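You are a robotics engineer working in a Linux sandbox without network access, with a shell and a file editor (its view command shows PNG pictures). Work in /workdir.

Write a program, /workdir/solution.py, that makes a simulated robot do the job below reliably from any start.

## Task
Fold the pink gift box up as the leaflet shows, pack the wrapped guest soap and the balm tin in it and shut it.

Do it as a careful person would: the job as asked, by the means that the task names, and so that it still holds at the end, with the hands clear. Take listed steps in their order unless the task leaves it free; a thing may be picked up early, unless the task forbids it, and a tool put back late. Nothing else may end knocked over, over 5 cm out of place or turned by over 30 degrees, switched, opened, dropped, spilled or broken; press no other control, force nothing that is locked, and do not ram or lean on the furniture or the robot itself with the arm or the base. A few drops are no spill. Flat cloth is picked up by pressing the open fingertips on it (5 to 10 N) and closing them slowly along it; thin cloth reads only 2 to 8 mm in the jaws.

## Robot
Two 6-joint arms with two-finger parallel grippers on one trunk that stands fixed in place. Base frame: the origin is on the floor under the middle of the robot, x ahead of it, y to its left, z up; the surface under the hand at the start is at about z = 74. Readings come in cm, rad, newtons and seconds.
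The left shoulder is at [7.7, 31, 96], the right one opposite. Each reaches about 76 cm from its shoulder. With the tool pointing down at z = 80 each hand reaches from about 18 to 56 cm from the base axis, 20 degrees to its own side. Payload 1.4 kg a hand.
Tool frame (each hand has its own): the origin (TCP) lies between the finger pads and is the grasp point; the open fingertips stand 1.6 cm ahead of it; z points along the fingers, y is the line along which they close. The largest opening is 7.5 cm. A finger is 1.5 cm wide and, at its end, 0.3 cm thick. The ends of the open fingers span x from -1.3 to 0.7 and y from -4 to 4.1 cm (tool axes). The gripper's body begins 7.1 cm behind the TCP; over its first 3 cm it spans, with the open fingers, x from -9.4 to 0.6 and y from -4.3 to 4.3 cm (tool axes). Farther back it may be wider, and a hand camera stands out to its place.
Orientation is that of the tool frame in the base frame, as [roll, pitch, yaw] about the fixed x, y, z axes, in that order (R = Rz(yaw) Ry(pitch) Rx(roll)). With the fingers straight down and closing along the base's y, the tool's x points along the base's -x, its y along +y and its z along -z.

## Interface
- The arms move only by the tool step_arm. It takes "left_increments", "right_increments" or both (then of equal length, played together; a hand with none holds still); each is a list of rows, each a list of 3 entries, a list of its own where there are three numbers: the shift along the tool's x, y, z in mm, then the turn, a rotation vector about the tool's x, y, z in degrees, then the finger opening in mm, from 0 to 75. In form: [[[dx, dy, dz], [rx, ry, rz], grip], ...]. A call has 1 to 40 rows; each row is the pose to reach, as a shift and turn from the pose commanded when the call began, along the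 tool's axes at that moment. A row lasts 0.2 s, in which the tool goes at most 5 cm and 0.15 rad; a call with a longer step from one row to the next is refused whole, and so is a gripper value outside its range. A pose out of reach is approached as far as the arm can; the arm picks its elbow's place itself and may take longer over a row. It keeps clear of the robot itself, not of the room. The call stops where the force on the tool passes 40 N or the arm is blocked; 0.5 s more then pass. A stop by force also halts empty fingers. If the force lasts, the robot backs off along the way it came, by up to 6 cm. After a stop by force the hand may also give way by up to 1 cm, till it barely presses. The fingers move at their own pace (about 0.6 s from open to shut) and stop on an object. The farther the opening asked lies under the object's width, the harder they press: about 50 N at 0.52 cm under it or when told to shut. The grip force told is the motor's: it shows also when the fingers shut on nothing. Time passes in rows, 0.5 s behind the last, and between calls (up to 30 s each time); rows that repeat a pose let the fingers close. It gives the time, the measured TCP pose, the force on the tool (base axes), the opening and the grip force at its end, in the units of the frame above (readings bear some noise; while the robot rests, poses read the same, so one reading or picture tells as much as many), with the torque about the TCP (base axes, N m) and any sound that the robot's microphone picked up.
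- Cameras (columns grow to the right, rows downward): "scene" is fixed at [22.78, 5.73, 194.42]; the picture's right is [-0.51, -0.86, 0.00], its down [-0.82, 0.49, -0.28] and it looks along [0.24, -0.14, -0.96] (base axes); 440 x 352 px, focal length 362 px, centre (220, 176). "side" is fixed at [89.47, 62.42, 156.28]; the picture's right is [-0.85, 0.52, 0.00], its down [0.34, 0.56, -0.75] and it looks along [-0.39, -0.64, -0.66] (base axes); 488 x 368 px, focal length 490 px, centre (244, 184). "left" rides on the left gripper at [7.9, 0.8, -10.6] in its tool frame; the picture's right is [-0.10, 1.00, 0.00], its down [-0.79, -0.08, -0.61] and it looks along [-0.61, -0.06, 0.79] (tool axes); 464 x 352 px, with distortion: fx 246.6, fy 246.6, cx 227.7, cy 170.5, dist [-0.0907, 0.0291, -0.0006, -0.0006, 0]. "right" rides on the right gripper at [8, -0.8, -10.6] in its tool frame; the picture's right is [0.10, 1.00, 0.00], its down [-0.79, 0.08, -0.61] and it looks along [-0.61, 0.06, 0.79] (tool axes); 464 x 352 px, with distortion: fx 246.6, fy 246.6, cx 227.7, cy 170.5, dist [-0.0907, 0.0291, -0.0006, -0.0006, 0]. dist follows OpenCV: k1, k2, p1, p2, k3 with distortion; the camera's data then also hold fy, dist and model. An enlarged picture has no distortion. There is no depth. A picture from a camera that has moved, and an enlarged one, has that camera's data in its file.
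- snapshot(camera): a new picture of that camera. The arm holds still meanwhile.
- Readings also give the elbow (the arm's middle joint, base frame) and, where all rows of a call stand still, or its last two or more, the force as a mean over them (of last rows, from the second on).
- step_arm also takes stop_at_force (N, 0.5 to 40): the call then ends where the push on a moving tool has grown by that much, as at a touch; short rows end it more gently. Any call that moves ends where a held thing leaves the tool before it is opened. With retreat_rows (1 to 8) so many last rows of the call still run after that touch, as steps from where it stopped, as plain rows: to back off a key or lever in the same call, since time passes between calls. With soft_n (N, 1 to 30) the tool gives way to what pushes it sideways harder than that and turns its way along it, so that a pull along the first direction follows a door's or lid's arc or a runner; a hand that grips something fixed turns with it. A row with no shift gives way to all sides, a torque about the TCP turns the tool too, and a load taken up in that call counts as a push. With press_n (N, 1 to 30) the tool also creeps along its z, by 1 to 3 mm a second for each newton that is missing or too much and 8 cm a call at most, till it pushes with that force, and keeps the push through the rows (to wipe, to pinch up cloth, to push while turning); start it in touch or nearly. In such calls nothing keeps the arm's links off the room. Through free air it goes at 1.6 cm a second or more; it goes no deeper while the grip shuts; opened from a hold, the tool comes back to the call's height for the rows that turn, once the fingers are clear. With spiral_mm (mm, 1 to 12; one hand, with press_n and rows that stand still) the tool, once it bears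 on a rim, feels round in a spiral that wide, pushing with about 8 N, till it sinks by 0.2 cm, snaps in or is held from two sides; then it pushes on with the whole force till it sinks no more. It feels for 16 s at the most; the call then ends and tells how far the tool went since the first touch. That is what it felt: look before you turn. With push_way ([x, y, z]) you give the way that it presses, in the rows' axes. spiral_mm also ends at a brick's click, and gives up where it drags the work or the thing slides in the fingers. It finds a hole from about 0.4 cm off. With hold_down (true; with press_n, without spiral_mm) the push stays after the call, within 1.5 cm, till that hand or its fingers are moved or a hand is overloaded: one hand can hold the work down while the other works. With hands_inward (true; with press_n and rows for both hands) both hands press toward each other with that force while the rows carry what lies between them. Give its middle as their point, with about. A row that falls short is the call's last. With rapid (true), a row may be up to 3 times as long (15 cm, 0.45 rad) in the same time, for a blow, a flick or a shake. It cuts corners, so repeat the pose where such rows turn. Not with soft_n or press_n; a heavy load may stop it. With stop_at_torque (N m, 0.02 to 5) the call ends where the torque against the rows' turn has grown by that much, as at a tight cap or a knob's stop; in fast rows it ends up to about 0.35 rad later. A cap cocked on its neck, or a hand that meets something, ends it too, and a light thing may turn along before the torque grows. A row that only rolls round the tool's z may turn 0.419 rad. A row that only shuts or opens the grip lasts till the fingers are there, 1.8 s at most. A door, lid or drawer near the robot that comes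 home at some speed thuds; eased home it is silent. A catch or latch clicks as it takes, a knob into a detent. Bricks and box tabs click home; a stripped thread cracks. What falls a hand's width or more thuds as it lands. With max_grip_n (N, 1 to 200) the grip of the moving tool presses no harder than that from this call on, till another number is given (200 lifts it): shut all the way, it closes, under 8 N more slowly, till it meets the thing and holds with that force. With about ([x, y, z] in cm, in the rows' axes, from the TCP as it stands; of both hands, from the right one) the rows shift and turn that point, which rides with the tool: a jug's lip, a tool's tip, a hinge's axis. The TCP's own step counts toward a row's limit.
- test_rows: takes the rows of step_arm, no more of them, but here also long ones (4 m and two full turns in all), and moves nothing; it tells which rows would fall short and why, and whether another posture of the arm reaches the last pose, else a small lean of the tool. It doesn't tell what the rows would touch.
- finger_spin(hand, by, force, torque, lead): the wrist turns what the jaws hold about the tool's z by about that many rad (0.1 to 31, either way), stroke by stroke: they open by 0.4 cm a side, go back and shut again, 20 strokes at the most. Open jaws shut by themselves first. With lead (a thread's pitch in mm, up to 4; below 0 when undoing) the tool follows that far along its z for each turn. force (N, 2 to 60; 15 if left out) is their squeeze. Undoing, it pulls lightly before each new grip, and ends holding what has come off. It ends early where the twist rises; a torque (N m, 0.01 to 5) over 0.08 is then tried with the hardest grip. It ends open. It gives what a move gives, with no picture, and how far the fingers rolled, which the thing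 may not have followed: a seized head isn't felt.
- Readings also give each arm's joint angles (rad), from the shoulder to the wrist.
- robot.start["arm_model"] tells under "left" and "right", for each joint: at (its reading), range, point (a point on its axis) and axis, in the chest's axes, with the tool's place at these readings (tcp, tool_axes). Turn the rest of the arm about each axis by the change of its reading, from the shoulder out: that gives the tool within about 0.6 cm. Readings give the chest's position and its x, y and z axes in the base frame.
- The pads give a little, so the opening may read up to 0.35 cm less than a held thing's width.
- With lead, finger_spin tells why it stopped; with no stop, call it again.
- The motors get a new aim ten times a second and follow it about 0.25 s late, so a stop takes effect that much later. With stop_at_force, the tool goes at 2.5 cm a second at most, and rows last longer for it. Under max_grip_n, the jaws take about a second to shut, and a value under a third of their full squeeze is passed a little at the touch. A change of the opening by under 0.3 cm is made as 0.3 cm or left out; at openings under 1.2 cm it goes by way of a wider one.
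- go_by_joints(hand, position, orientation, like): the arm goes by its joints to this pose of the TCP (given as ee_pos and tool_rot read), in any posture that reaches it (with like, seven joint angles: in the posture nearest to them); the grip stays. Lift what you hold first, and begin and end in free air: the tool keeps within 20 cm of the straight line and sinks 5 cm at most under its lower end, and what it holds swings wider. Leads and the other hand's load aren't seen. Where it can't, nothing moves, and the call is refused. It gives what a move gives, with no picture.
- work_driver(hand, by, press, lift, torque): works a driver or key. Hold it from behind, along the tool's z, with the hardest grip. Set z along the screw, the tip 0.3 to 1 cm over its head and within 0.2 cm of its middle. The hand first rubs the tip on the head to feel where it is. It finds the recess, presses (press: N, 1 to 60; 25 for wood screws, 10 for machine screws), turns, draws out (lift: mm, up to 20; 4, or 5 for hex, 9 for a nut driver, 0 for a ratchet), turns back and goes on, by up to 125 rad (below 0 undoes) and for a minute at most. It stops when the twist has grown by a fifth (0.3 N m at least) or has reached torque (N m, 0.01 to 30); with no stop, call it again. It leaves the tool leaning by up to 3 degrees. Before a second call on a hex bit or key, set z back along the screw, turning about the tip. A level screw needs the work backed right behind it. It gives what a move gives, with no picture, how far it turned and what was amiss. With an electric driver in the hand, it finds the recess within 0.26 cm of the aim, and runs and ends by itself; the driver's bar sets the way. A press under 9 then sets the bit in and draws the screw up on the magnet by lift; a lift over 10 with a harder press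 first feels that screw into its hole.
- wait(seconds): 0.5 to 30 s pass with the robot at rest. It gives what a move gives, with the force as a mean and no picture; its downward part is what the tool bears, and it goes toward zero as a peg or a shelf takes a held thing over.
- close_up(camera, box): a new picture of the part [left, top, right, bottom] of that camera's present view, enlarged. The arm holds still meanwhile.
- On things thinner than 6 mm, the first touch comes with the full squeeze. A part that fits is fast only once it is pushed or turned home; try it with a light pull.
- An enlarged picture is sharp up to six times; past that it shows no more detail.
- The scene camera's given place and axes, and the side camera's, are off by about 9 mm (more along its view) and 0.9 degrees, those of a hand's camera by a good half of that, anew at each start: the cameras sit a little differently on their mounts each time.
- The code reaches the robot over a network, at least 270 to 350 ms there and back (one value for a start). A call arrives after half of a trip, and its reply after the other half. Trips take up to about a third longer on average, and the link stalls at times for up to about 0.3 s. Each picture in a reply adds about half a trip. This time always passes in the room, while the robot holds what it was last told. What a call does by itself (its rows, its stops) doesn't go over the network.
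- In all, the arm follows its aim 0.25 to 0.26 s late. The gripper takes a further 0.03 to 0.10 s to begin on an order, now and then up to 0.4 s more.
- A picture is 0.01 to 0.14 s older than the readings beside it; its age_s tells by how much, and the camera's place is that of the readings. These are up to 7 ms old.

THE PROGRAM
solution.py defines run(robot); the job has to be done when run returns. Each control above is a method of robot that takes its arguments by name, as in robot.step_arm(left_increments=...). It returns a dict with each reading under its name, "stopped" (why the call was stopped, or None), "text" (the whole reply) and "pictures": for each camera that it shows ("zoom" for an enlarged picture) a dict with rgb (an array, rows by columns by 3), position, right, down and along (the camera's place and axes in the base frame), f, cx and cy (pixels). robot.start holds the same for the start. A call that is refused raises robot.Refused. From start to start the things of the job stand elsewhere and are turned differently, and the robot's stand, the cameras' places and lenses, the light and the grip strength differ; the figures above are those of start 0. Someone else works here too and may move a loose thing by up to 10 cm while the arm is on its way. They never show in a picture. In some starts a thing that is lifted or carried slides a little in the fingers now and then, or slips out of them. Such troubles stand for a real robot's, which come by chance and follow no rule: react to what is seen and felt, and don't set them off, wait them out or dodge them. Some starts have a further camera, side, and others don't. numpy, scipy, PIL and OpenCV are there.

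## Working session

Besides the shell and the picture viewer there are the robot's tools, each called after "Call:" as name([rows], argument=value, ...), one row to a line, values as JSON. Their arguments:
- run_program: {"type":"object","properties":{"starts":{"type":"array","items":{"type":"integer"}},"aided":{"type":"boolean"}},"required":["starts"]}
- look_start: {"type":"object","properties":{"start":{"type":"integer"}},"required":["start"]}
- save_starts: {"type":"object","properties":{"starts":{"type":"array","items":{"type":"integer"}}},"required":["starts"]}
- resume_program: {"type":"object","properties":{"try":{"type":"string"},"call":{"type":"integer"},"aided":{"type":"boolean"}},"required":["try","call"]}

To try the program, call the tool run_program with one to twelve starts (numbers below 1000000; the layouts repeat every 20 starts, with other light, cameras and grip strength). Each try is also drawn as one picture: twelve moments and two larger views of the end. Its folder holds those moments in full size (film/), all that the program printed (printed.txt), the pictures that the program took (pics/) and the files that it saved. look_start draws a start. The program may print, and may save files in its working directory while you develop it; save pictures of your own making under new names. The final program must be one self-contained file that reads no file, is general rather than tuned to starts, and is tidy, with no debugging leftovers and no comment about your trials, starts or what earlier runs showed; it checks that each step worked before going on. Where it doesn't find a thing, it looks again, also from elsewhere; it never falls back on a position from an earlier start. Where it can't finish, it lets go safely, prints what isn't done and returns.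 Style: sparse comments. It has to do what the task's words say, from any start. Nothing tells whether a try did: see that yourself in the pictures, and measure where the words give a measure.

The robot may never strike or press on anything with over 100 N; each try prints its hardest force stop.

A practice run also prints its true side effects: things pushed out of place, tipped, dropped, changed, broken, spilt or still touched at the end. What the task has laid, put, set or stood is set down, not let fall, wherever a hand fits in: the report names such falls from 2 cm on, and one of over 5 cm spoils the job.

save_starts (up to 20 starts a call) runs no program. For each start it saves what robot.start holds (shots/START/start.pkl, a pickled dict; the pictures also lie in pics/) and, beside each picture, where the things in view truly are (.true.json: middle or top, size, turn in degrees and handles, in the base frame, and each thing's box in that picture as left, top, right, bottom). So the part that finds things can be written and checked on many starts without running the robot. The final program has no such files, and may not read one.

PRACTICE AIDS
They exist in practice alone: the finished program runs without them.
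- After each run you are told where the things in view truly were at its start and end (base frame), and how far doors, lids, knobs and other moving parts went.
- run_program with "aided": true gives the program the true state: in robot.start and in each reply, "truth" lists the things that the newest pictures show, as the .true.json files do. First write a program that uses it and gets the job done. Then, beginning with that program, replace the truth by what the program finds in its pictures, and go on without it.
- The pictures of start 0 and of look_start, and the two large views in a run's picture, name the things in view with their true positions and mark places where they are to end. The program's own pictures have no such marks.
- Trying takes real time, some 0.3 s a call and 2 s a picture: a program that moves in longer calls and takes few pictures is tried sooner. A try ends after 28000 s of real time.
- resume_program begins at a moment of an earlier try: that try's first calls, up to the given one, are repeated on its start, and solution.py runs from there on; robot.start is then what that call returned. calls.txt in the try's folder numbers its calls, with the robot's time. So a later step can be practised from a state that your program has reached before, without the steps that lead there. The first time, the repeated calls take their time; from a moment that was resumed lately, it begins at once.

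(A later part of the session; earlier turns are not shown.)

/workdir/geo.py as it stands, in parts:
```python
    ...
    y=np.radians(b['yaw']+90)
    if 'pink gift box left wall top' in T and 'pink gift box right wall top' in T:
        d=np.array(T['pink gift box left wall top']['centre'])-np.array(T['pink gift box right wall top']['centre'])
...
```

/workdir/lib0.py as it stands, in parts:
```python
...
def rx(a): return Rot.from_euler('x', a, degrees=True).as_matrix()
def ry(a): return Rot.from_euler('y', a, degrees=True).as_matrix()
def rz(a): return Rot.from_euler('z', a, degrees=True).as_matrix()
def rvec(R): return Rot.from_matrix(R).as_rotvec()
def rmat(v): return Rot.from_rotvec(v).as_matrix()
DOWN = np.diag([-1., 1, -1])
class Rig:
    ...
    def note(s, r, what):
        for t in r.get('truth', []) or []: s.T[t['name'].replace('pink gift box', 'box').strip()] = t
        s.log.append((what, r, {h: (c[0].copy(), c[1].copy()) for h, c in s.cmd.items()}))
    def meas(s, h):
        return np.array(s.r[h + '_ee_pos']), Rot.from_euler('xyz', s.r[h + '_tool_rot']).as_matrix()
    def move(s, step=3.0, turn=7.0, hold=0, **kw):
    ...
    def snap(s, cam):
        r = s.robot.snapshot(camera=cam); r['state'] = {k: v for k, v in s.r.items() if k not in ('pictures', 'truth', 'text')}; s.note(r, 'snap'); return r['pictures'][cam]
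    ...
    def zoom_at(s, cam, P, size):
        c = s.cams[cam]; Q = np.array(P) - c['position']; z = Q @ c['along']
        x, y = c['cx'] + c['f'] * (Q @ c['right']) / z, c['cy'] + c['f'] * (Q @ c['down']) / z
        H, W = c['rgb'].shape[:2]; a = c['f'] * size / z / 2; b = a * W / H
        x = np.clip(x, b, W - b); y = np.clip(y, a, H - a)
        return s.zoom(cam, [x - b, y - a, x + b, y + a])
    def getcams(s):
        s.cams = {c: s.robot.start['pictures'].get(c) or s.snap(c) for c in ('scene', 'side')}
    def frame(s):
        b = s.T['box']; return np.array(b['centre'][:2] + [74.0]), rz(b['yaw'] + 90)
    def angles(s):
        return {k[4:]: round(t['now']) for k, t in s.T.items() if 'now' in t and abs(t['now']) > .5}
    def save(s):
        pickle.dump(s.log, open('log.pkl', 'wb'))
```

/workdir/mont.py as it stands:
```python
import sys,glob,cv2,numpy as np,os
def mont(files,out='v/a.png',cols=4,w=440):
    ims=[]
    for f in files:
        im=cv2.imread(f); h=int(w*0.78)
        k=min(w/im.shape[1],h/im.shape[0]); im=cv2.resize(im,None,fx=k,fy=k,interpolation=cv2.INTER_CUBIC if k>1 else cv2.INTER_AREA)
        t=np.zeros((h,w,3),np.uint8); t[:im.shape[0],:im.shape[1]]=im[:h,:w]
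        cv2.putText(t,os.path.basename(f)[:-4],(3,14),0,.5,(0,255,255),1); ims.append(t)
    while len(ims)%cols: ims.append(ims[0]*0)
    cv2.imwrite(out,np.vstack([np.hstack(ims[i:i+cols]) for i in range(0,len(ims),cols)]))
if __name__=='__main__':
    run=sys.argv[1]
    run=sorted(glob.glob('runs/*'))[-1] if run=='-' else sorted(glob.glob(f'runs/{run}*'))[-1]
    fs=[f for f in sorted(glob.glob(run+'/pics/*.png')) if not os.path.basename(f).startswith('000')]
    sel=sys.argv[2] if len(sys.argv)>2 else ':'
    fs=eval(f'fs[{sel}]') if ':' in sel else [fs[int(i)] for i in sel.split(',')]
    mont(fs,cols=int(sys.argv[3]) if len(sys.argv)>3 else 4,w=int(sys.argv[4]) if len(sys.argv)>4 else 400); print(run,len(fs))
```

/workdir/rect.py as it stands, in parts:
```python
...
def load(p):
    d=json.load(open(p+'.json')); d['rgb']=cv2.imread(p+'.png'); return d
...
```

View /workdir/v/a.png

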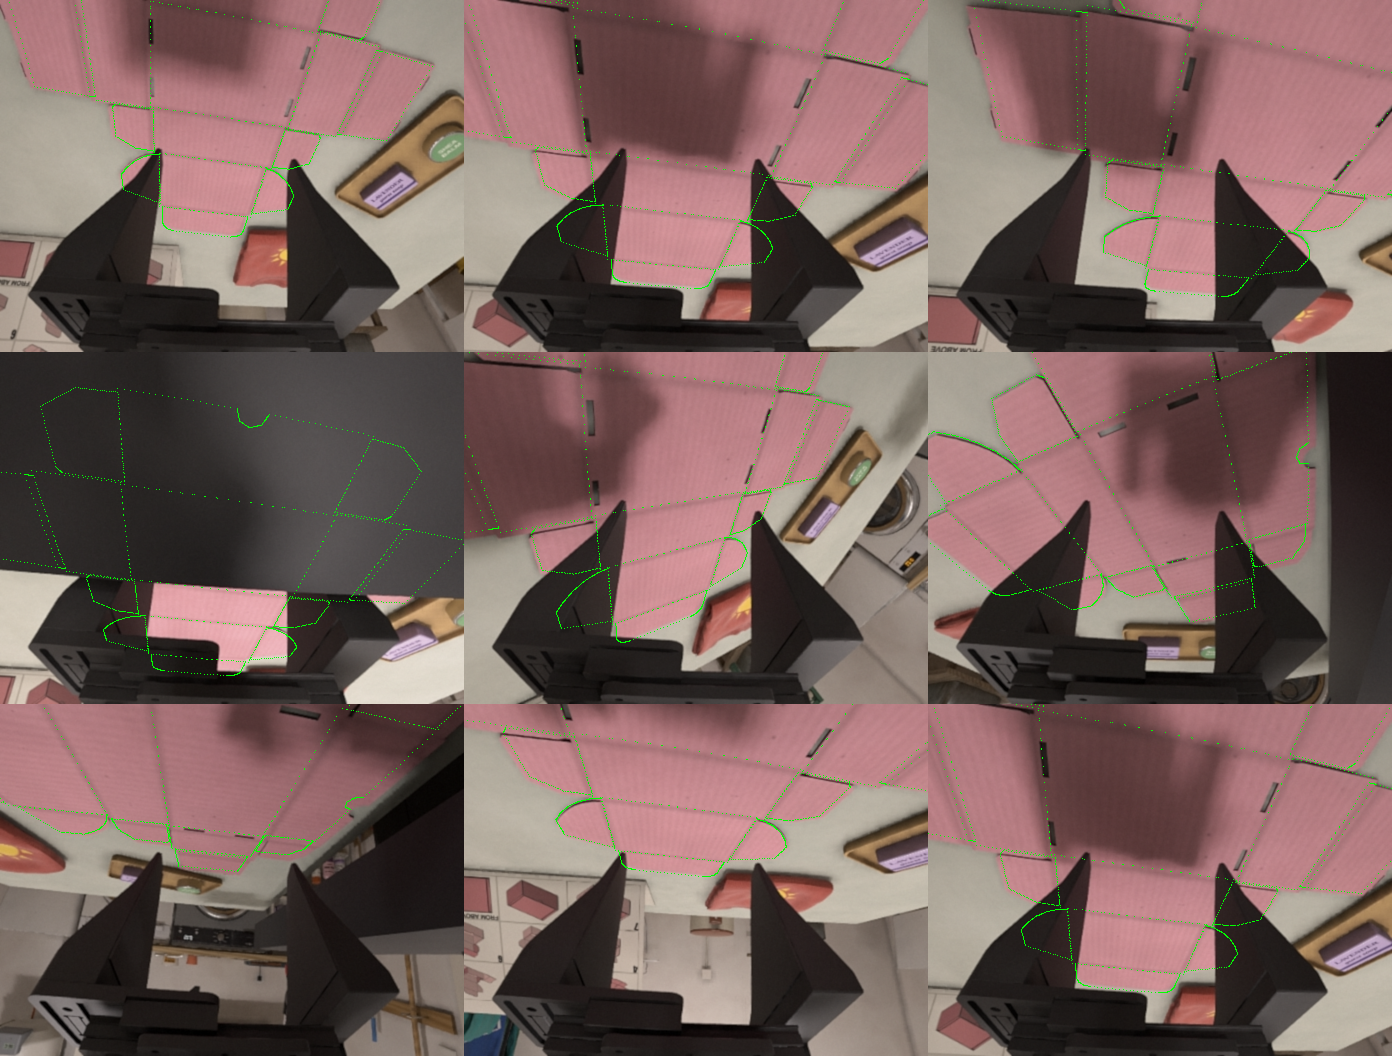

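```bash
cd /workdir; cat > vis0.py <<'E'
def pose(R, p):
    T = np.eye(4); T[:3, :3] = R; T[:3, 3] = p
    return T
def apply(T, P): return np.asarray(P) @ T[:3, :3].T + T[:3, 3]
def about(point, w):
    R = rmat(w)
    return pose(R, point - R @ point)
def nudge(x): return pose(rmat(x[3:6]), x[:3])
inv = np.linalg.inv

def box_frames(state):
    """Place of every panel, from the flat layout to the base frame."""
    T = {}
    for name, (parent, pivot, axis, _) in PANELS.items():
        if parent is None:
            R = rz(state['yaw']) @ rx(state.get('roll', 0)) @ ry(state.get('pitch', 0))
            T[name] = pose(R, [state['x'], state['y'], state['z'] + THICK / 2])
        else:
            w = np.array([*axis, 0.]) * np.radians(state.get(name, 0))
            T[name] = T[parent] @ about(np.array([*pivot, 0.]), w)
    return T

def _rim_points(spacing=0.5):
    rows = []
    for i, (name, (_, _, _, poly)) in enumerate(PANELS.items()):
        poly = np.array(poly); nxt = np.roll(poly, -1, 0)
        turn = np.sign(np.sum(poly[:, 0] * nxt[:, 1] - poly[:, 1] * nxt[:, 0]))
        for a, b in zip(poly, nxt):
            length = np.linalg.norm(b - a); t = (b - a) / length
            n = max(1, int(length / spacing))
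            for k in (np.arange(n) + 0.5) / n:
                rows.append([i, *(a + k * (b - a)), turn * t[1], -turn * t[0]])
    for u in (-2.93, 2.93):
        for v in (-8.17, 8.17):
            for du in (-0.7, -0.35, 0, 0.35, 0.7):
                rows += [[0, u + du, v + 0.23, 0, -1], [0, u + du, v - 0.23, 0, 1]]
            rows += [[0, u + 1.17, v, -1, 0], [0, u - 1.17, v, 1, 0]] * 2
    rows = np.array(rows)
    return rows[:, 0].astype(int), rows[:, 1:3], rows[:, 3:5]
RIM_PANEL, RIM_UV, RIM_OUT = _rim_points()
NAMES = list(PANELS)
def _half_planes(poly):
    hull = cv2.convexHull(np.float32(poly))[:, 0].astype(float)
    t = np.roll(hull, -1, 0) - hull
    n = np.c_[t[:, 1], -t[:, 0]] / np.linalg.norm(t, axis=1)[:, None]
    n *= np.sign(np.sum(n * (hull - hull.mean(0)), 1))[:, None]
    return n, np.sum(n * hull, 1)
HALF = [_half_planes(p[3]) for p in PANELS.values()]

class View:
    def __init__(s, pic):
        s.rgb = pic['rgb']; s.h, s.w = s.rgb.shape[:2]
        s.f = pic['f']; s.c = np.array([pic['cx'], pic['cy']]) - 0.5
        s.dist = pic.get('dist')
        R = np.array([pic['right'], pic['down'], pic['along']]).T
        s.T = pose(Rot.from_matrix(R).as_matrix(), pic['position'])
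        im = cv2.GaussianBlur(s.rgb.astype(np.float32), (0, 0), 0.8)
        R, G, B = cv2.split(im)
        s.pink = np.maximum(R + B - 2 * G, 0) * np.clip((np.log((B + 8) / (G + 8)) + 0.3) / 0.15, 0, 1) * np.clip((0.95 - np.log((R + 8) / (G + 8))) / 0.2, 0, 1)
        s.hidden = np.zeros((s.h, s.w), np.uint8)
    def project(s, P, T=None):
        T = s.T if T is None else T
        Q = (P - T[:3, 3]) @ T[:3, :3]
        z = np.maximum(Q[..., 2], 0.5)
        x, y = Q[..., 0] / z, Q[..., 1] / z
        if s.dist is not None:
            k1, k2, p1, p2 = s.dist[:4]
            r2 = np.minimum(x * x + y * y, 2.5); k = 1 + k1 * r2 + k2 * r2 * r2
            x, y = x * k + 2 * p1 * x * y + p2 * (r2 + 2 * x * x), y * k + p1 * (r2 + 2 * y * y) + 2 * p2 * x * y
        return np.stack([x, y], -1) * s.f + s.c
    def rays(s, px):
        px = np.asarray(px, float).reshape(-1, 2)
        xy = (px - s.c) / s.f
        if s.dist is not None:
            xy = cv2.undistortPoints(xy[:, None], np.eye(3), np.array(s.dist))[:, 0]
        return np.c_[xy, np.ones(len(xy))] @ s.T[:3, :3].T
    def on_plane(s, px, z):
        d = s.rays(px)
        return s.T[:3, 3] + d * ((z - s.T[2, 3]) / d[:, 2])[:, None]
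    def hide(s, hulls, grow=5):
        for H in hulls:
            depth = (H - s.T[:3, 3]) @ s.T[:3, 2]
            if depth.min() > 1:
                px = np.clip(s.project(H), -3000, 3000).astype(np.int32)
                hull = cv2.convexHull(px)
                cv2.fillConvexPoly(s.hidden, hull, 1)
                cv2.polylines(s.hidden, [hull], True, 1, 2 * grow)

def sample(img, px):
    px = np.float32(px)
    return cv2.remap(img, px[..., 0], px[..., 1], cv2.INTER_LINEAR, borderMode=cv2.BORDER_REPLICATE)

def ray_hits(frames, eye, P):
    """Fraction of the way from the eye to each point at which each panel is met (inf if not)."""
    out = np.full((len(NAMES), len(P)), np.inf)
    for i, name in enumerate(NAMES):
        T = frames[name]
        e = (eye - T[:3, 3]) @ T[:3, :3]; d = (P - eye) @ T[:3, :3]
        t = (np.sign(e[2]) * THICK / 2 - e[2]) / np.where(abs(d[:, 2]) < 1e-9, 1e-9, d[:, 2])
        uv = e[:2] + t[:, None] * d[:, :2]
        inside = (uv @ HALF[i][0].T < HALF[i][1] + 0.03).all(1) & (t > 0)
        out[i, inside] = t[inside]
    return out

def visible_rim(view, state, only=None):
    """Rim points that this view shows as an edge: their panels, places on them, pixels and outward normals."""
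    frames = box_frames(state); eye = view.T[:3, 3]
    T = np.array([frames[n] for n in NAMES])
    side = np.sign(np.einsum('ij,ij->i', eye - T[:, :3, 3], T[:, :3, 2]))
    pick = np.arange(len(RIM_PANEL)) if only is None else np.flatnonzero(np.isin(RIM_PANEL, [NAMES.index(n) for n in only]))
    panel = RIM_PANEL[pick]; Tp = T[panel]
    local = np.c_[RIM_UV[pick], side[panel] * THICK / 2]
    P = np.einsum('nij,nj->ni', Tp[:, :3, :3], local) + Tp[:, :3, 3]
    out = np.einsum('nij,nj->ni', Tp[:, :3, :2], RIM_OUT[pick])
    px = view.project(P)
    t = view.project(P + 0.05 * np.cross(Tp[:, :3, 2], out)) - px
    n = np.c_[t[:, 1], -t[:, 0]] / (np.linalg.norm(t, axis=1)[:, None] + 1e-9)
    width = np.sum(n * (view.project(P + 0.05 * out) - px), 1) * 20
    n *= np.sign(width)[:, None]
    depth = (P - eye) @ view.T[:3, 2]
    ok = (depth > 3) & (px > 3).all(1) & (px < [view.w - 4, view.h - 4]).all(1) & (abs(width) > 0.15 * view.f / np.maximum(depth, 1))
    ok[ok] = view.hidden[px[ok, 1].astype(int), px[ok, 0].astype(int)] == 0
    panel, local, P, out, px, n, depth = (a[ok] for a in (panel, local, P, out, px, n, depth))
    dist = np.linalg.norm(P - eye, axis=1); own = (panel, np.arange(len(P)))
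    hits = ray_hits(frames, eye, P - 0.1 * out); hits[own] = np.inf
    ok = (hits.min(0) - 1) * dist > -0.25
    hits = ray_hits(frames, eye, P + 0.4 * out)
    slot = (panel == 0) & (abs(local[:, 1]) < 8.5) & (abs(local[:, 0]) < 5)
    hits[0, slot] = np.inf
    behind = (hits.min(0) - 1) * dist
    ok &= behind > 0.8
    return dict(panel=panel[ok], local=local[ok], px=px[ok], n=n[ok], clear=np.isinf(behind[ok]), depth=depth[ok])

def edge_profile(view, rim, reach):
    """How much the pink falls off at each step along the rim's normals."""
    steps = np.arange(-reach - 2, reach + 3)
    px = rim['px'][:, None] + steps[None, :, None] * rim['n'][:, None]
    m = sample(view.pink, px); bad = sample(view.hidden, px) > 0
    drop = (m[:, 1:-3] - m[:, 3:-1] + 0.5 * (m[:, :-4] - m[:, 4:])) / (1.5 * np.maximum(m[:, :-4], m[:, 1:-3]) + 20)
    drop[bad[:, 4:] | bad[:, :-4]] = 0
    return steps[2:-2], drop

def match_rim(view, state, reach, only=None):
    rim = visible_rim(view, state, only)
    if not len(rim['px']):
        return None
    steps, drop = edge_profile(view, rim, reach)
    k = np.argmax(drop * (1 - 0.4 * (steps / reach) ** 2), 1)
    k = np.clip(k, 1, len(steps) - 2); i = np.arange(len(k))
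    a, b, c = drop[i, k - 1], drop[i, k], drop[i, k + 1]
    offset = steps[k] + np.clip(0.5 * (a - c) / np.minimum(a - 2 * b + c, -1e-6), -1, 1)
    rim['seen'] = rim['px'] + offset[:, None] * rim['n']
    rim['offset'] = offset
    rim['weight'] = np.clip((b - 0.1) / 0.25, 0, 1)
    return rim

def rim_error(view, rim, frames, T=None):
    Tp = np.array([frames[n] for n in NAMES])[rim['panel']]
    P = np.einsum('nij,nj->ni', Tp[:, :3, :3], rim['local']) + Tp[:, :3, 3]
    return np.sum((view.project(P, T) - rim['seen']) * rim['n'], 1)

def gauss_newton(error, weight, x, sigma, scale, rounds=3):
    """Robust fit of x, held toward zero by sigma; returns x and its covariance."""
    for _ in range(rounds):
        e = error(x)
        J = np.stack([(error(x + 1e-3 * s * d) - e) / (1e-3 * s) for s, d in zip(sigma, np.eye(len(x)))], 1)
        step = np.zeros(len(x))
        for _ in range(4):
            w = weight / (1 + ((e + J @ step) / scale) ** 2) ** 2 / (2 * scale) ** 2
            H = J.T @ (J * w[:, None]) + np.diag(sigma ** -2.)
            step = -np.linalg.solve(H, J.T @ (w * e) + x / sigma ** 2)
        x = x + step
    return x, inv(H)

def locate_camera(view, state, reaches=(24, 14, 8, 4, 3), sigma=(1., 0.05)):
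    T0 = view.T.copy(); frames = box_frames(state); x = np.zeros(6)
    for reach in reaches:
        rim = match_rim(view, state, reach)
        if rim is None: return None
        x, cov = gauss_newton(lambda x: rim_error(view, rim, frames, T0 @ nudge(x)), rim['weight'], x, np.repeat(sigma, 3), reach / 3, 2)
        view.T = T0 @ nudge(x)
    rim['err'] = rim_error(view, rim, frames); rim['cov'] = cov
    return rim

def finger_hulls(T, width):
    """Rough convex parts of a gripper with its tool frame at T."""
    parts = []
    for k in (-1, 1):
        def ring(z, x0, x1, t): return [(x, k * (width / 2 + y), z) for x in (x0, x1) for y in (0, t)]
        parts.append(ring(1.6, -0.6, 0.6, 0.3) + ring(-3.4, -3.8, 0.6, 1.6))
        parts.append(ring(-3.4, -3.8, 0.6, 1.6) + ring(-7.1, -8.5, 0.6, 2.2))
    parts.append([(x, y, z) for x in (-9.4, 0.6) for y in (-4.3, 4.3) for z in (-6.3, -9.0)])
    return [apply(T, np.array(p)) for p in parts]
E
cat > dbg.py <<'E'
import glob,pickle
def getlog(tag='-'):
    run=sorted(glob.glob('runs/*'))[-1] if tag=='-' else sorted(glob.glob(f'runs/{tag}*'))[-1]
    return pickle.load(open(glob.glob(run+'/**/log.pkl',recursive=True)[0],'rb'))
def true_state(things):
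    T={t['name'].replace('pink gift box','box').strip():t for t in things}
    b=T['box']; c=np.array(b['centre']); yaw=b['yaw']+90
    ref={'left wall top':(0,15.98),'right wall top':(0,-15.98),'left outer wall':(0,12.24),'right outer wall':(0,-12.24),'back wall':(9.05,0),'front wall':(-9.05,0),'left back ear':(8.91,11),'right back ear':(8.91,-11),'left front ear':(-8.92,11),'right front ear':(-8.92,-11),'lid':(17.92,0),'left inner wall':(0,19.66),'right inner wall':(0,-19.66)}
    A=[(0,0)];Bq=[c[:2]]
    for k,v in ref.items():
        if 'box '+k in T: A.append(v);Bq.append(T['box '+k]['centre'][:2])
    A=np.array(A)@[1,1j];Bq=np.array(Bq)@[1,1j]
    r=np.sum((Bq-Bq.mean())*np.conj(A-A.mean())); r/=abs(r); o=Bq.mean()-r*A.mean()
    return dict(x=o.real,y=o.imag,z=74.0,yaw=np.degrees(np.angle(r)))
def draw(view,rim=None,state=None,k=1):
    im=view.rgb.copy(); im[view.hidden>0]=im[view.hidden>0]//2+np.array([0,0,60],np.uint8)
    im=cv2.resize(im,None,fx=k,fy=k,interpolation=cv2.INTER_CUBIC)
    if rim is None and state is not None: rim=match_rim(view,state,3)
    if rim is not None:
        for p,w,o in zip(rim['px'],rim['weight'],rim['offset']):
            cv2.circle(im,tuple(np.round((p+.5)*k-.5).astype(int)),1,(0,255,0) if w>.3 and abs(o)<2 else (255,255,0),-1)
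    return im
def grid(ims,cols=3,out='v/a.png'):
    H=max(i.shape[0] for i in ims);W=max(i.shape[1] for i in ims)
    ims=[np.pad(i,((0,H-i.shape[0]),(0,W-i.shape[1]),(0,0))) for i in ims]
    while len(ims)%cols: ims.append(ims[0]*0)
    cv2.imwrite(out,np.vstack([np.hstack(ims[i:i+cols]) for i in range(0,len(ims),cols)])[...,::-1])
def tool(r,h): return pose(Rot.from_euler('xyz',r[h+'_tool_rot']).as_matrix(),r[h+'_ee_pos'])
E
cat > t1.py <<'E'
for f in ('lib0','box0','vis0','dbg'): exec(open(f+'.py').read())
log=getlog('003'); st=true_state(log[0][1]['truth']); print(st); ims=[]
for w,r,cmd in log:
    if w=='snap':
        h,c=list(r['pictures'].items())[0]; v=View(c); T0=v.T.copy(); Tt=tool(r['state'],h)
        v.hide(finger_hulls(Tt,r['state'][h+'_width']))
        t=time.time(); rim=locate_camera(v,st)
        E=v.T@inv(T0); good=(rim['weight']>.3)&(abs(rim['err'])<2)
        print(h,'tcp err',apply(E,Tt[:3,3])-Tt[:3,3],'rot',np.degrees(rvec(E[:3,:3])),good.sum(),len(good),'rms %.2f'%rim['err'][good].std(),'bias %.2f'%rim['err'][good].mean(),np.sqrt(np.diag(rim['cov']))*[1,1,1,57,57,57],'%.2f'%(time.time()-t))
        ims.append(draw(v,rim))
grid(ims[:3]+ims[4:6]+ims[9:11]+ims[6:8])
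E
python3 t1.py
```

```text
{'x': np.float64(27.39458938472874), 'y': np.float64(-5.348334464626572), 'z': 74.0, 'yaw': np.float64(-3.5872871078635744)}
right tcp err [-0.36  0.39 -0.75] rot [-0.48 -1.62 -0.14] 237 241 rms 0.50 bias -0.15 [0.15 0.11 0.06 0.19 0.22 0.11] 0.02
right tcp err [-0.29  0.16 -0.73] rot [-0.35 -1.19 -0.04] 116 119 rms 0.60 bias -0.31 [0.12 0.19 0.05 0.51 0.24 0.11] 0.02
right tcp err [-0.38  0.17 -0.49] rot [-0.65 -1.68  0.01] 155 170 rms 0.49 bias -0.25 [0.09 0.11 0.04 0.28 0.18 0.12] 0.02
right tcp err [-0.18 -0.04 -0.25] rot [ 0.29  0.59 -0.46] 9 135 rms 0.46 bias -0.15 [0.92 0.82 0.93 1.7  1.34 0.55] 0.02
right tcp err [-0.39  0.3  -0.7 ] rot [-0.47 -1.63 -0.09] 182 190 rms 0.49 bias -0.07 [0.13 0.1  0.07 0.2  0.23 0.13] 0.03
right tcp err [-0.07 -0.16 -0.65] rot [-0.07 -1.73 -0.21] 193 197 rms 0.51 bias -0.17 [0.09 0.1  0.04 0.2  0.16 0.12] 0.02
right tcp err [ 0.03 -0.01 -0.66] rot [-0.32 -1.6  -0.19] 160 191 rms 0.32 bias -0.05 [0.14 0.1  0.07 0.2  0.22 0.14] 0.02
right tcp err [-0.11  0.07 -0.68] rot [-0.13 -1.58 -0.37] 161 163 rms 0.45 bias -0.15 [0.15 0.08 0.06 0.17 0.28 0.15] 0.02
right tcp err [-0.24  0.16 -0.67] rot [-0.31 -0.9  -0.07] 110 119 rms 0.49 bias -0.26 [0.12 0.2  0.05 0.54 0.25 0.11] 0.02
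right tcp err [-0.3   0.11 -0.78] rot [-0.36 -1.97 -0.1 ] 190 194 rms 0.51 bias -0.29 [0.1  0.1  0.04 0.23 0.19 0.09] 0.02
left tcp err [-0.15  0.03 -0.26] rot [0.9  4.29 1.4 ] 307 363 rms 0.42 bias 0.05 [0.07 0.08 0.09 0.11 0.12 0.1 ] 0.03
left tcp err [-0.16  0.03 -0.26] rot [0.89 4.28 1.4 ] 306 363 rms 0.42 bias 0.05 [0.07 0.08 0.09 0.11 0.12 0.1 ] 0.03
left tcp err [-0.16  0.04 -0.26] rot [0.9  4.3  1.39] 304 362 rms 0.40 bias 0.03 [0.08 0.08 0.09 0.11 0.12 0.1 ] 0.03
```

View /workdir/v/a.png

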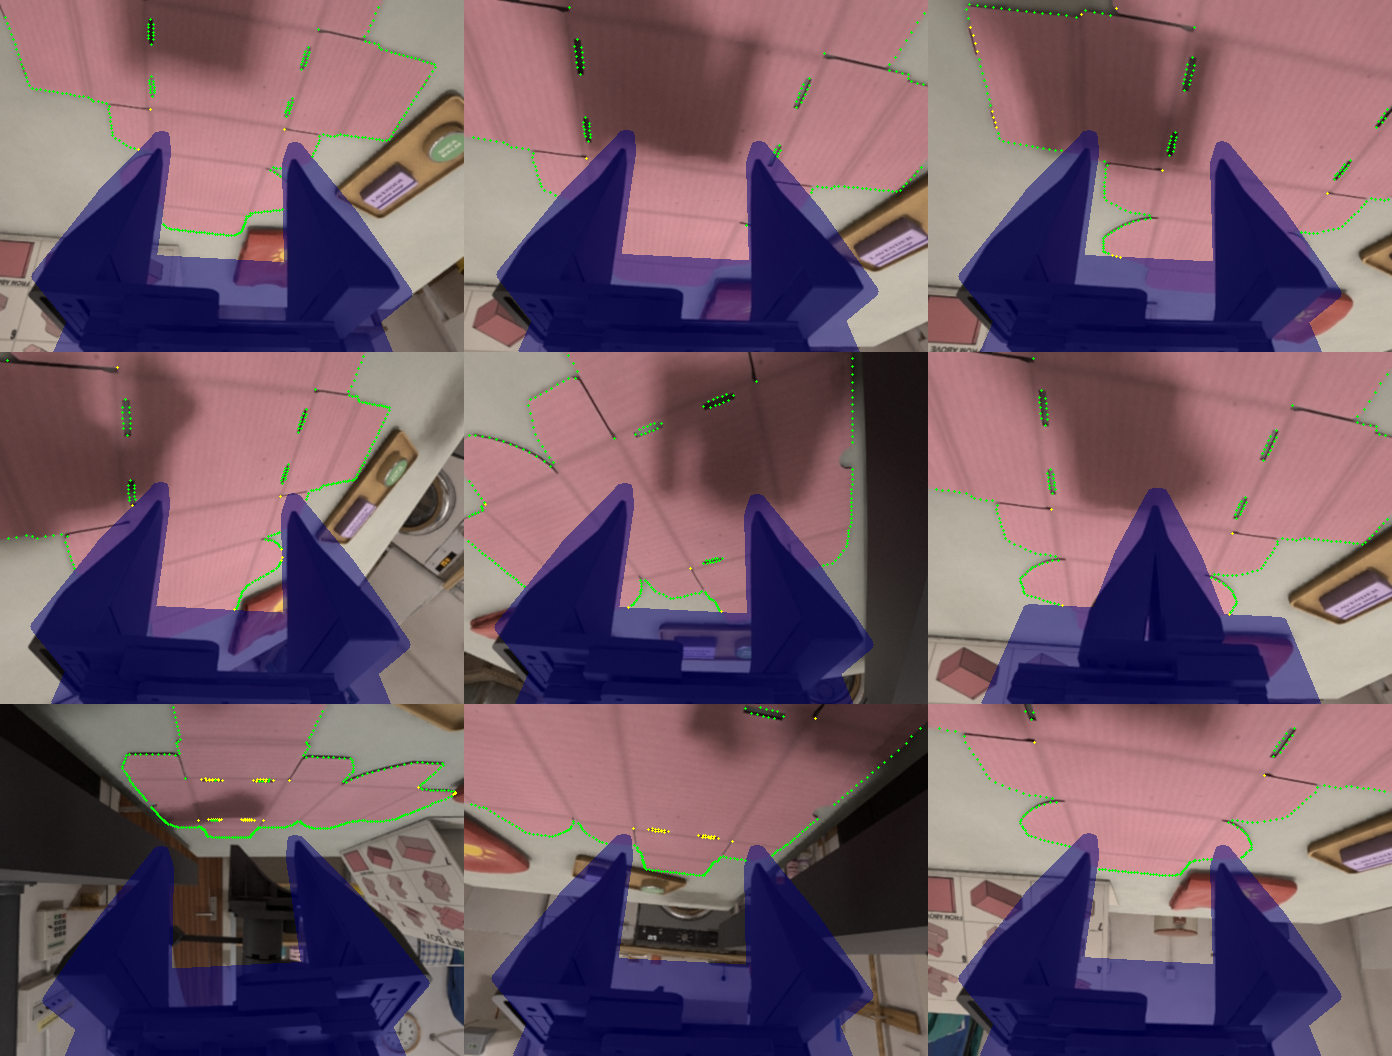

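```bash
cd /workdir; cat > ex/e2.py <<'E'
def run(robot):
    g=Rig(robot); g.getcams()
    c=np.array([27.39,-5.35,74.0]); B=rz(-3.6)
    off={'left':np.array([-.15,0,-.26]),'right':np.array([-.2,.1,-.68])}
    def tip(h,P,R,grip=0,fy=0):
        R=B@R@DOWN
        return (c+B@np.array(P,float)-R@[0,fy*grip/20,1.6]-off[h],R,grip)
    def tp(h,fy=0):
        p,R=g.meas(h); return B.T@(p+R@[0,fy*g.r[h+'_width']/2,1.6]+off[h]-c)
    g.move(right=[tip('right',[0,-25,8],np.eye(3))])
    g.move(left=[tip('left',[0,4,12],rx(-25)),tip('left',[0,4,1.5],rx(-25))],hold=2)
    for z in (.5,0,-.5,-1.0):
        g.move(left=[tip('left',[0,4,z],rx(-25))],hold=2); print('L',z,tp('left'),g.r['left_wrist_force'])
    g.snap('scene')
    for name,R,grip,fy in (('shut0',np.eye(3),0,0),('pad0',np.eye(3),40,-1),('pad25',rx(25),40,-1),('shutx',rz(90),0,0),('shut20',rx(20),0,0)):
        W=lambda P: tip('right',P,R,grip,fy)
        g.move(right=[W([0,-24.5,4]),W([0,-24.5,1])],hold=2)
        g.move(right=[W([0,-24.5,-.4])],hold=2,step=.5); print(name,'down',tp('right',fy),g.r['right_wrist_force'])
        g.move(right=[W([0,-22.4,-.3])],hold=2,step=.3); print(name,'in',tp('right',fy),g.r['right_wrist_force'],g.angles(),g.T['box']['centre'])
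        g.move(right=[W([0,-22.3,1.3])],hold=1,step=.3); print(name,'up',tp('right',fy),g.r['right_wrist_force'],g.angles(),g.T['box']['centre'])
        g.zoom_at('side',c+B@[0,-22,1],10)
        g.move(right=[W([0,-25,1.3])],hold=1); print(name,'off',g.angles())
    g.save()
E
cat lib0.py ex/e2.py > solution.py
```

```text
(no output)
```

Call:
run_program(starts=[2], aided=true)

```text
start 2: the program ran to its end; ended at 70 s after 37 calls; force stops 0; side effects: gift box is still touched; picture: runs/004_start2/film.png
truly, at the start (base frame, cm): pink gift box middle [27.4, -5.3, 74.1], turned -94.0 degrees; wrapped guest soap middle [41.5, 20.9, 75.4], turned 155.0 degrees; pink gift box inside top [27.8, -5.4, 74.3], turned -94.0 degrees; balm tin middle [33.0, 24.9, 75.3], turned 155.0 degrees; pink gift box front wall middle [18.4, -4.8, 74.1], turned to 0.0 degrees (shut 90.0, open 0.0); pink gift box back wall middle [36.4, -5.9, 74.1], turned to -0.0 degrees (shut 90.0, open 0.0); pink gift box left outer wall middle [28.1, 6.9, 74.1], turned to -0.0 degrees (shut 90.0, open 0.0); pink gift box left front ear middle [19.2, 6.2, 74.1], turned to -0.0 degrees (shut 90.0, open 0.0); pink gift box right outer wall middle [26.6, -17.6, 74.1], turned to -0.0 degrees (shut 90.0, open 0.0); pink gift box left back ear middle [37.0, 5.1, 74.1], turned to 0.0 degrees (shut 90.0, open 0.0); pink gift box right front ear middle [17.8, -15.8, 74.1], turned to -0.0 degrees (shut 90.0, open 0.0); pink gift box left wall top middle [28.4, 10.6, 74.1], turned to 0.0 degrees (shut 90.0, open 0.0); pink gift box right back ear middle [35.6, -16.9, 74.1], turned to 0.0 degrees (shut 90.0, open 0.0); pink gift box right wall top middle [26.4, -21.3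, 74.1], turned to 0.0 degrees (shut 90.0, open 0.0); bamboo tray middle [37.7, 22.7, 74.6], turned 155.0 degrees; pink gift box lid middle [45.3, -6.5, 74.1], turned to -0.0 degrees (shut 90.0, open 0.0)
truly, at the end (base frame, cm): pink gift box middle [27.4, -5.6, 74.1], turned -94.0 degrees; wrapped guest soap middle [41.5, 20.9, 75.4], turned 155.0 degrees; pink gift box inside top [27.8, -5.6, 74.3], turned -94.0 degrees; balm tin middle [33.0, 24.9, 75.3], turned 155.0 degrees; pink gift box left outer wall middle [28.2, 6.7, 74.1], turned to 0.0 degrees (shut 90.0, open 0.0); pink gift box right inner wall middle [26.2, -25.2, 74.2], turned to -0.0 degrees (shut 90.0, open 0.0); pink gift box left back ear middle [37.0, 4.9, 74.2], turned to 0.0 degrees (shut 90.0, open 0.0); pink gift box right wall top middle [26.4, -21.5, 74.2], turned to -0.0 degrees (shut 90.0, open 0.0); pink gift box left wall top middle [28.4, 10.4, 74.2], turned to -0.0 degrees (shut 90.0, open 0.0); pink gift box back wall middle [36.5, -6.1, 74.1], turned to 0.0 degrees (shut 90.0, open 0.0); pink gift box left front ear middle [19.2, 6.0, 74.2], turned to 0.0 degrees (shut 90.0, open 0.0); pink gift box front wall middle [18.4, -5.0, 74.2], turned to 0.0 degrees (shut 90.0, open 0.0); pink gift box right outer wall middle [26.6, -17.8, 74.1], turned to 0.0 degrees (shut 90.0, open 0.0); pink gift box left inner wall middle [28.6, 14.1, 74.2], turned to -0.0 degrees (shut 90.0, open 0.0); pink gift box right back ear middle [35.6, -17.1, 74.2], turned to 0.0 degrees (shut 90.0, open 0.0); pink gift box right front ear middle [17.8, -16.0, 74.2], turned to -0.0 degrees (shut 90.0, open 0.0)
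truly, parts that move: pink gift box front wall turns from 90 (shut) to 0 (open) degrees: 0 at the start, 0 to 0 on the way, 0 at the end; pink gift box back wall turns from 90 (shut) to 0 (open) degrees: -0 at the start, -0 to -0 on the way, 0 at the end; pink gift box left outer wall turns from 90 (shut) to 0 (open) degrees: -0 at the start, -0 to -0 on the way, 0 at the end; pink gift box left front ear turns from 90 (shut) to 0 (open) degrees: -0 at the start, -0 to -0 on the way, 0 at the end; pink gift box right outer wall turns from 90 (shut) to 0 (open) degrees: -0 at the start, -0 to -0 on the way, 0 at the end; pink gift box left back ear turns from 90 (shut) to 0 (open) degrees: 0 at the start, 0 to 0 on the way, 0 at the end; pink gift box right front ear turns from 90 (shut) to 0 (open) degrees: -0 at the start, -0 to -0 on the way, -0 at the end; pink gift box left wall top turns from 90 (shut) to 0 (open) degrees: 0 at the start, 0 to 0 on the way, -0 at the end
L 0.5 [0.11 4.   0.75] [-0.1, 0.0, 0.4]
L 0 [0.12 4.02 0.59] [-0.7, 1.0, 3.5]
L -0.5 [0.08 3.96 0.54] [-1.3, 2.0, 6.9]
L -1.0 [0.03 3.9  0.51] [-4.9, 6.1, 11.6]
shut0 down [  0.12 -24.61  -0.24] [-0.2, -0.8, 1.3]
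shut0 in [  0.09 -22.49  -0.28] [-0.3, -1.3, 0.5] {} [27.4, -5.4, 74.1]
shut0 up [ -0.04 -22.45   1.1 ] [-0.2, -0.3, -1.8] {} [27.4, -5.4, 74.1]
shut0 off {}
pad0 down [  0.11 -24.6   -0.25] [0.2, -0.8, 0.5]
pad0 in [ -0.05 -22.49  -0.31] [-0.6, -1.1, 0.5] {} [27.4, -5.4, 74.1]
pad0 up [ -0.16 -22.42   1.16] [0.0, 0.5, -0.2] {} [27.4, -5.4, 74.1]
pad0 off {}
pad25 down [  0.03 -24.54  -0.2 ] [0.9, 0.7, 1.1]
pad25 in [ -0.14 -22.73  -0.37] [2.6, -2.2, -0.4] {} [27.4, -5.5, 74.1]
pad25 up [ -0.15 -22.53   1.11] [3.1, -1.9, -3.9] {} [27.4, -5.5, 74.1]
pad25 off {}
shutx down [  0.12 -24.36  -0.34] [0.1, 0.5, 1.0]
shutx in [  0.04 -22.3   -0.3 ] [-2.3, -1.5, 2.6] {} [27.4, -5.5, 74.1]
shutx up [ -0.23 -22.24   1.05] [0.5, -1.1, -0.7] {} [27.4, -5.5, 74.1]
shutx off {}
shut20 down [  0.08 -24.64  -0.29] [0.1, 1.1, 1.6]
shut20 in [ -0.13 -22.63  -0.32] [0.8, -1.8, 0.1] {} [27.4, -5.5, 74.1]
shut20 up [ -0.13 -22.61   1.05] [0.1, -1.0, -0.6] {} [27.4, -5.5, 74.1]
shut20 off {}
```

```bash
cd /workdir; python3 mont.py - : 3 440
```

```text
runs/004_start2 6
```

View /workdir/v/a.png

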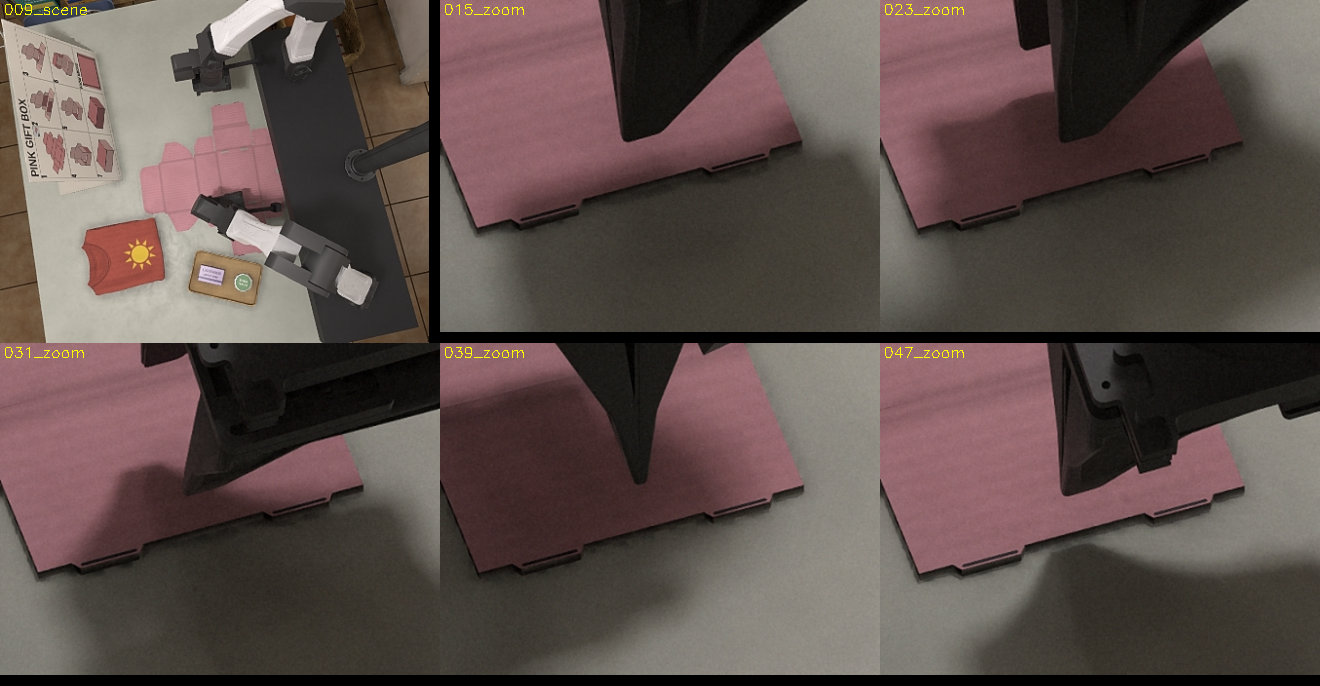

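```bash
cd /workdir; cat > ex/e2.py <<'E'
def run(robot):
    g=Rig(robot); g.getcams()
    c=np.array([27.39,-5.35,74.0]); B=rz(-3.6)
    off={'left':np.array([-.15,0,-.5]),'right':np.array([-.2,.1,0])}
    def tip(h,P,R,grip=0,fy=0):
        R=B@R@DOWN
        return (c+B@np.array(P,float)-R@[0,fy*grip/20,1.6]-off[h],R,grip)
    def tp(h,fy=0):
        p,R=g.meas(h); return B.T@(p+R@[0,fy*g.r[h+'_width']/2,1.6]+off[h]-c)
    g.move(right=[tip('right',[0,-25,8],np.eye(3))])
    g.move(left=[tip('left',[0,4,12],rx(-25)),tip('left',[0,4,1.5],rx(-25))],hold=2)
    g.move(left=[tip('left',[0,4.5,-1.3],rx(-25))],hold=2,step=.5); print('L',tp('left'),g.r['left_wrist_force'])
    for name,R,grip,fy in (('shut0',np.eye(3),0,0),('pad0',np.eye(3),40,-1),('pad25',rx(25),40,-1),('shutx',rz(90),0,0),('shut20',rx(20),0,0)):
        W=lambda P: tip('right',P,R,grip,fy)
        g.move(right=[W([0,-25,4]),W([0,-25,1])],hold=2)
        g.move(right=[W([0,-25,-1.3])],hold=2,step=.5); z=tp('right',fy)[2]; print(name,'down',tp('right',fy),g.r['right_wrist_force'])
        g.move(right=[W([0,-25,z-.2]),W([0,-22.2,z-.2])],hold=2,step=.3); print(name,'in',tp('right',fy),g.r['right_wrist_force'],g.angles(),g.T['box']['centre'])
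        g.move(right=[W([0,-22.1,z+1.5])],hold=1,step=.3); print(name,'up',tp('right',fy),g.r['right_wrist_force'],g.angles(),g.T['box']['centre'])
        g.zoom_at('side',c+B@[0,-22,1],10)
        g.move(right=[W([0,-25,1.3])],hold=1); print(name,'off',g.angles())
    g.save()
E
cat lib0.py ex/e2.py > solution.py
python3 - <<'E'
for f in ('lib0','box0','vis0','dbg'): exec(open(f+'.py').read())
for s in range(0,20,3):
    d=pickle.load(open(f'shots/{s}/start.pkl','rb'))
    for h in ('left','right'):
        v=View(d['pictures'][h]); M=inv(tool(d,h))@v.T
        print(s,h,M[:3,3],M[:3,2],M[:3,0],v.f,v.c,v.rgb.shape,v.dist[:2])
E
```

```text
0 left [  7.99   0.77 -10.6 ] [-0.61 -0.06  0.79] [-0.1  1.   0. ] 246.6 [227.2 170. ] (352, 464, 3) [-0.09  0.03]
0 right [  8.01  -0.86 -10.72] [-0.61  0.06  0.79] [0.1 1.  0. ] 246.6 [227.2 170. ] (352, 464, 3) [-0.09  0.03]
3 left [  7.97   0.8  -10.59] [-0.61 -0.06  0.79] [-0.1  1.  -0. ] 246.6 [227.2 170. ] (352, 464, 3) [-0.09  0.03]
3 right [  8.04  -0.8  -10.73] [-0.61  0.06  0.79] [ 0.1  1.  -0. ] 246.6 [227.2 170. ] (352, 464, 3) [-0.09  0.03]
6 left [  7.98   0.82 -10.58] [-0.61 -0.06  0.79] [-0.1  1.  -0. ] 246.6 [227.2 170. ] (352, 464, 3) [-0.09  0.03]
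6 right [  8.06  -0.8  -10.74] [-0.61  0.06  0.79] [0.1 1.  0. ] 246.6 [227.2 170. ] (352, 464, 3) [-0.09  0.03]
9 left [  7.93   0.73 -10.6 ] [-0.61 -0.06  0.79] [-0.1  1.  -0. ] 246.6 [227.2 170. ] (352, 464, 3) [-0.09  0.03]
9 right [  7.89  -0.71 -10.72] [-0.61  0.06  0.79] [0.1 1.  0. ] 246.6 [227.2 170. ] (352, 464, 3) [-0.09  0.03]
12 left [  7.94   0.81 -10.59] [-0.61 -0.06  0.79] [-0.1  1.  -0. ] 246.6 [227.2 170. ] (352, 464, 3) [-0.09  0.03]
12 right [  8.06  -0.78 -10.74] [-0.61  0.06  0.79] [ 0.1  1.  -0. ] 246.6 [227.2 170. ] (352, 464, 3) [-0.09  0.03]
15 left [  8.     0.82 -10.6 ] [-0.61 -0.06  0.79] [-0.1  1.  -0. ] 246.6 [227.2 170. ] (352, 464, 3) [-0.09  0.03]
15 right [  8.04  -0.82 -10.74] [-0.61  0.06  0.79] [ 0.1  1.  -0. ] 246.6 [227.2 170. ] (352, 464, 3) [-0.09  0.03]
18 left [  7.94   0.83 -10.58] [-0.61 -0.06  0.79] [-0.1  1.   0. ] 246.6 [227.2 170. ] (352, 464, 3) [-0.09  0.03]
18 right [  7.98  -0.73 -10.74] [-0.61  0.06  0.79] [0.1 1.  0. ] 246.6 [227.2 170. ] (352, 464, 3) [-0.09  0.03]
```

Call:
run_program(starts=[2], aided=true)

```text
start 2: the program ran to its end; ended at 74 s after 33 calls; force stops 0; side effects: gift box is still touched; picture: runs/005_start2/film.png
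truly, at the start (base frame, cm): pink gift box middle [27.4, -5.3, 74.1], turned -94.0 degrees; wrapped guest soap middle [41.5, 20.9, 75.4], turned 155.0 degrees; pink gift box inside top [27.8, -5.4, 74.3], turned -94.0 degrees; balm tin middle [33.0, 24.9, 75.3], turned 155.0 degrees; pink gift box front wall middle [18.4, -4.8, 74.1], turned to 0.0 degrees (shut 90.0, open 0.0); pink gift box back wall middle [36.4, -5.9, 74.1], turned to -0.0 degrees (shut 90.0, open 0.0); pink gift box left outer wall middle [28.1, 6.9, 74.1], turned to -0.0 degrees (shut 90.0, open 0.0); pink gift box left front ear middle [19.2, 6.2, 74.1], turned to -0.0 degrees (shut 90.0, open 0.0); pink gift box right outer wall middle [26.6, -17.6, 74.1], turned to -0.0 degrees (shut 90.0, open 0.0); pink gift box left back ear middle [37.0, 5.1, 74.1], turned to 0.0 degrees (shut 90.0, open 0.0); pink gift box right front ear middle [17.8, -15.8, 74.1], turned to -0.0 degrees (shut 90.0, open 0.0); pink gift box left wall top middle [28.4, 10.6, 74.1], turned to 0.0 degrees (shut 90.0, open 0.0); pink gift box right back ear middle [35.6, -16.9, 74.1], turned to 0.0 degrees (shut 90.0, open 0.0); pink gift box right wall top middle [26.4, -21.3, 74.1], turned to 0.0 degrees (shut 90.0, open 0.0); bamboo tray middle [37.7, 22.7, 74.6], turned 155.0 degrees; pink gift box lid middle [45.3, -6.5, 74.1], turned to -0.0 degrees (shut 90.0, open 0.0)
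truly, at the end (base frame, cm): pink gift box middle [27.4, -5.4, 74.1], turned -94.0 degrees; wrapped guest soap middle [41.5, 20.9, 75.4], turned 155.0 degrees; pink gift box inside top [27.8, -5.4, 74.3], turned -94.0 degrees; balm tin middle [33.0, 24.9, 75.3], turned 155.0 degrees; pink gift box left outer wall middle [28.2, 6.8, 74.1], turned to 0.0 degrees (shut 90.0, open 0.0); pink gift box right inner wall middle [26.1, -25.0, 74.2], turned to 0.1 degrees (shut 90.0, open 0.0); pink gift box left back ear middle [37.0, 5.0, 74.1], turned to 0.0 degrees (shut 90.0, open 0.0); pink gift box left wall top middle [28.4, 10.5, 74.2], turned to -0.0 degrees (shut 90.0, open 0.0); pink gift box right wall top middle [26.4, -21.4, 74.2], turned to -0.1 degrees (shut 90.0, open 0.0); pink gift box back wall middle [36.4, -6.0, 74.1], turned to 0.0 degrees (shut 90.0, open 0.0); pink gift box left front ear middle [19.2, 6.1, 74.2], turned to 0.0 degrees (shut 90.0, open 0.0); pink gift box front wall middle [18.4, -4.8, 74.1], turned to 0.0 degrees (shut 90.0, open 0.0); pink gift box left inner wall middle [28.6, 14.2, 74.2], turned to -0.0 degrees (shut 90.0, open 0.0); pink gift box right outer wall middle [26.6, -17.6, 74.2], turned to 0.0 degrees (shut 90.0, open 0.0); pink gift box right back ear middle [35.6, -17.0, 74.2], turned to 0.0 degrees (shut 90.0, open 0.0); pink gift box right front ear middle [17.8, -15.8, 74.2], turned to -0.0 degrees (shut 90.0, open 0.0)
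truly, parts that move: pink gift box front wall turns from 90 (shut) to 0 (open) degrees: 0 at the start, 0 to 0 on the way, 0 at the end; pink gift box back wall turns from 90 (shut) to 0 (open) degrees: -0 at the start, -0 to -0 on the way, 0 at the end; pink gift box left outer wall turns from 90 (shut) to 0 (open) degrees: -0 at the start, -0 to -0 on the way, 0 at the end; pink gift box left front ear turns from 90 (shut) to 0 (open) degrees: -0 at the start, -0 to -0 on the way, 0 at the end; pink gift box right outer wall turns from 90 (shut) to 0 (open) degrees: -0 at the start, -0 to 3.2 on the way, 0 at the end; pink gift box left back ear turns from 90 (shut) to 0 (open) degrees: 0 at the start, 0 to 0 on the way, 0 at the end; pink gift box right front ear turns from 90 (shut) to 0 (open) degrees: -0 at the start, -0 to -0 on the way, -0 at the end; pink gift box left wall top turns from 90 (shut) to 0 (open) degrees: 0 at the start, 0 to 0 on the way, -0 at the end
L [0.   4.1  0.24] [-0.3, 2.4, 9.2]
shut0 down [  0.14 -25.17  -0.12] [-3.2, 0.9, 16.2]
shut0 in [  0.09 -23.32  -0.09] [-0.7, -2.3, 2.5] {} [27.4, -5.4, 74.1]
shut0 up [ -0.09 -22.83   1.16] [0.4, -2.0, -2.1] {'right outer wall': 3, 'right wall top': 2, 'right inner wall': 2} [27.4, -5.4, 74.1]
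shut0 off {'right wall top': 1, 'right inner wall': 1}
pad0 down [  0.19 -25.07   0.16] [-3.3, -1.8, 22.0]
pad0 in [ -0.18 -23.22   0.39] [-1.0, -4.6, 4.8] {} [27.4, -5.4, 74.1]
pad0 up [ -0.08 -22.61   1.48] [-0.1, -0.3, -2.2] {} [27.4, -5.4, 74.1]
pad0 off {}
pad25 down [  0.13 -25.06   0.13] [-0.6, 0.0, 4.4]
pad25 in [ -0.07 -22.4    0.89] [0.6, -2.5, 0.2] {} [27.4, -5.4, 74.1]
pad25 up [ -0.11 -22.26   2.46] [0.1, 0.0, -0.9] {} [27.4, -5.4, 74.1]
pad25 off {}
shutx down [  0.01 -24.91  -0.18] [0.8, 0.1, 1.5]
shutx in [  0.   -22.13   0.62] [-0.2, -0.9, 0.2] {} [27.4, -5.4, 74.1]
shutx up [ -0.16 -22.03   2.15] [0.3, 0.5, -1.7] {} [27.4, -5.4, 74.1]
shutx off {}
shut20 down [  0.07 -25.1    0.07] [-0.3, 0.7, 0.5]
shut20 in [ -0.05 -22.53   1.02] [1.3, -1.9, -0.6] {} [27.4, -5.4, 74.1]
shut20 up [ -0.13 -22.33   2.55] [-0.6, -0.4, -0.6] {} [27.4, -5.4, 74.1]
shut20 off {}
```

```bash
cd /workdir; python3 mont.py - : 3 360
```

```text
runs/005_start2 5
```

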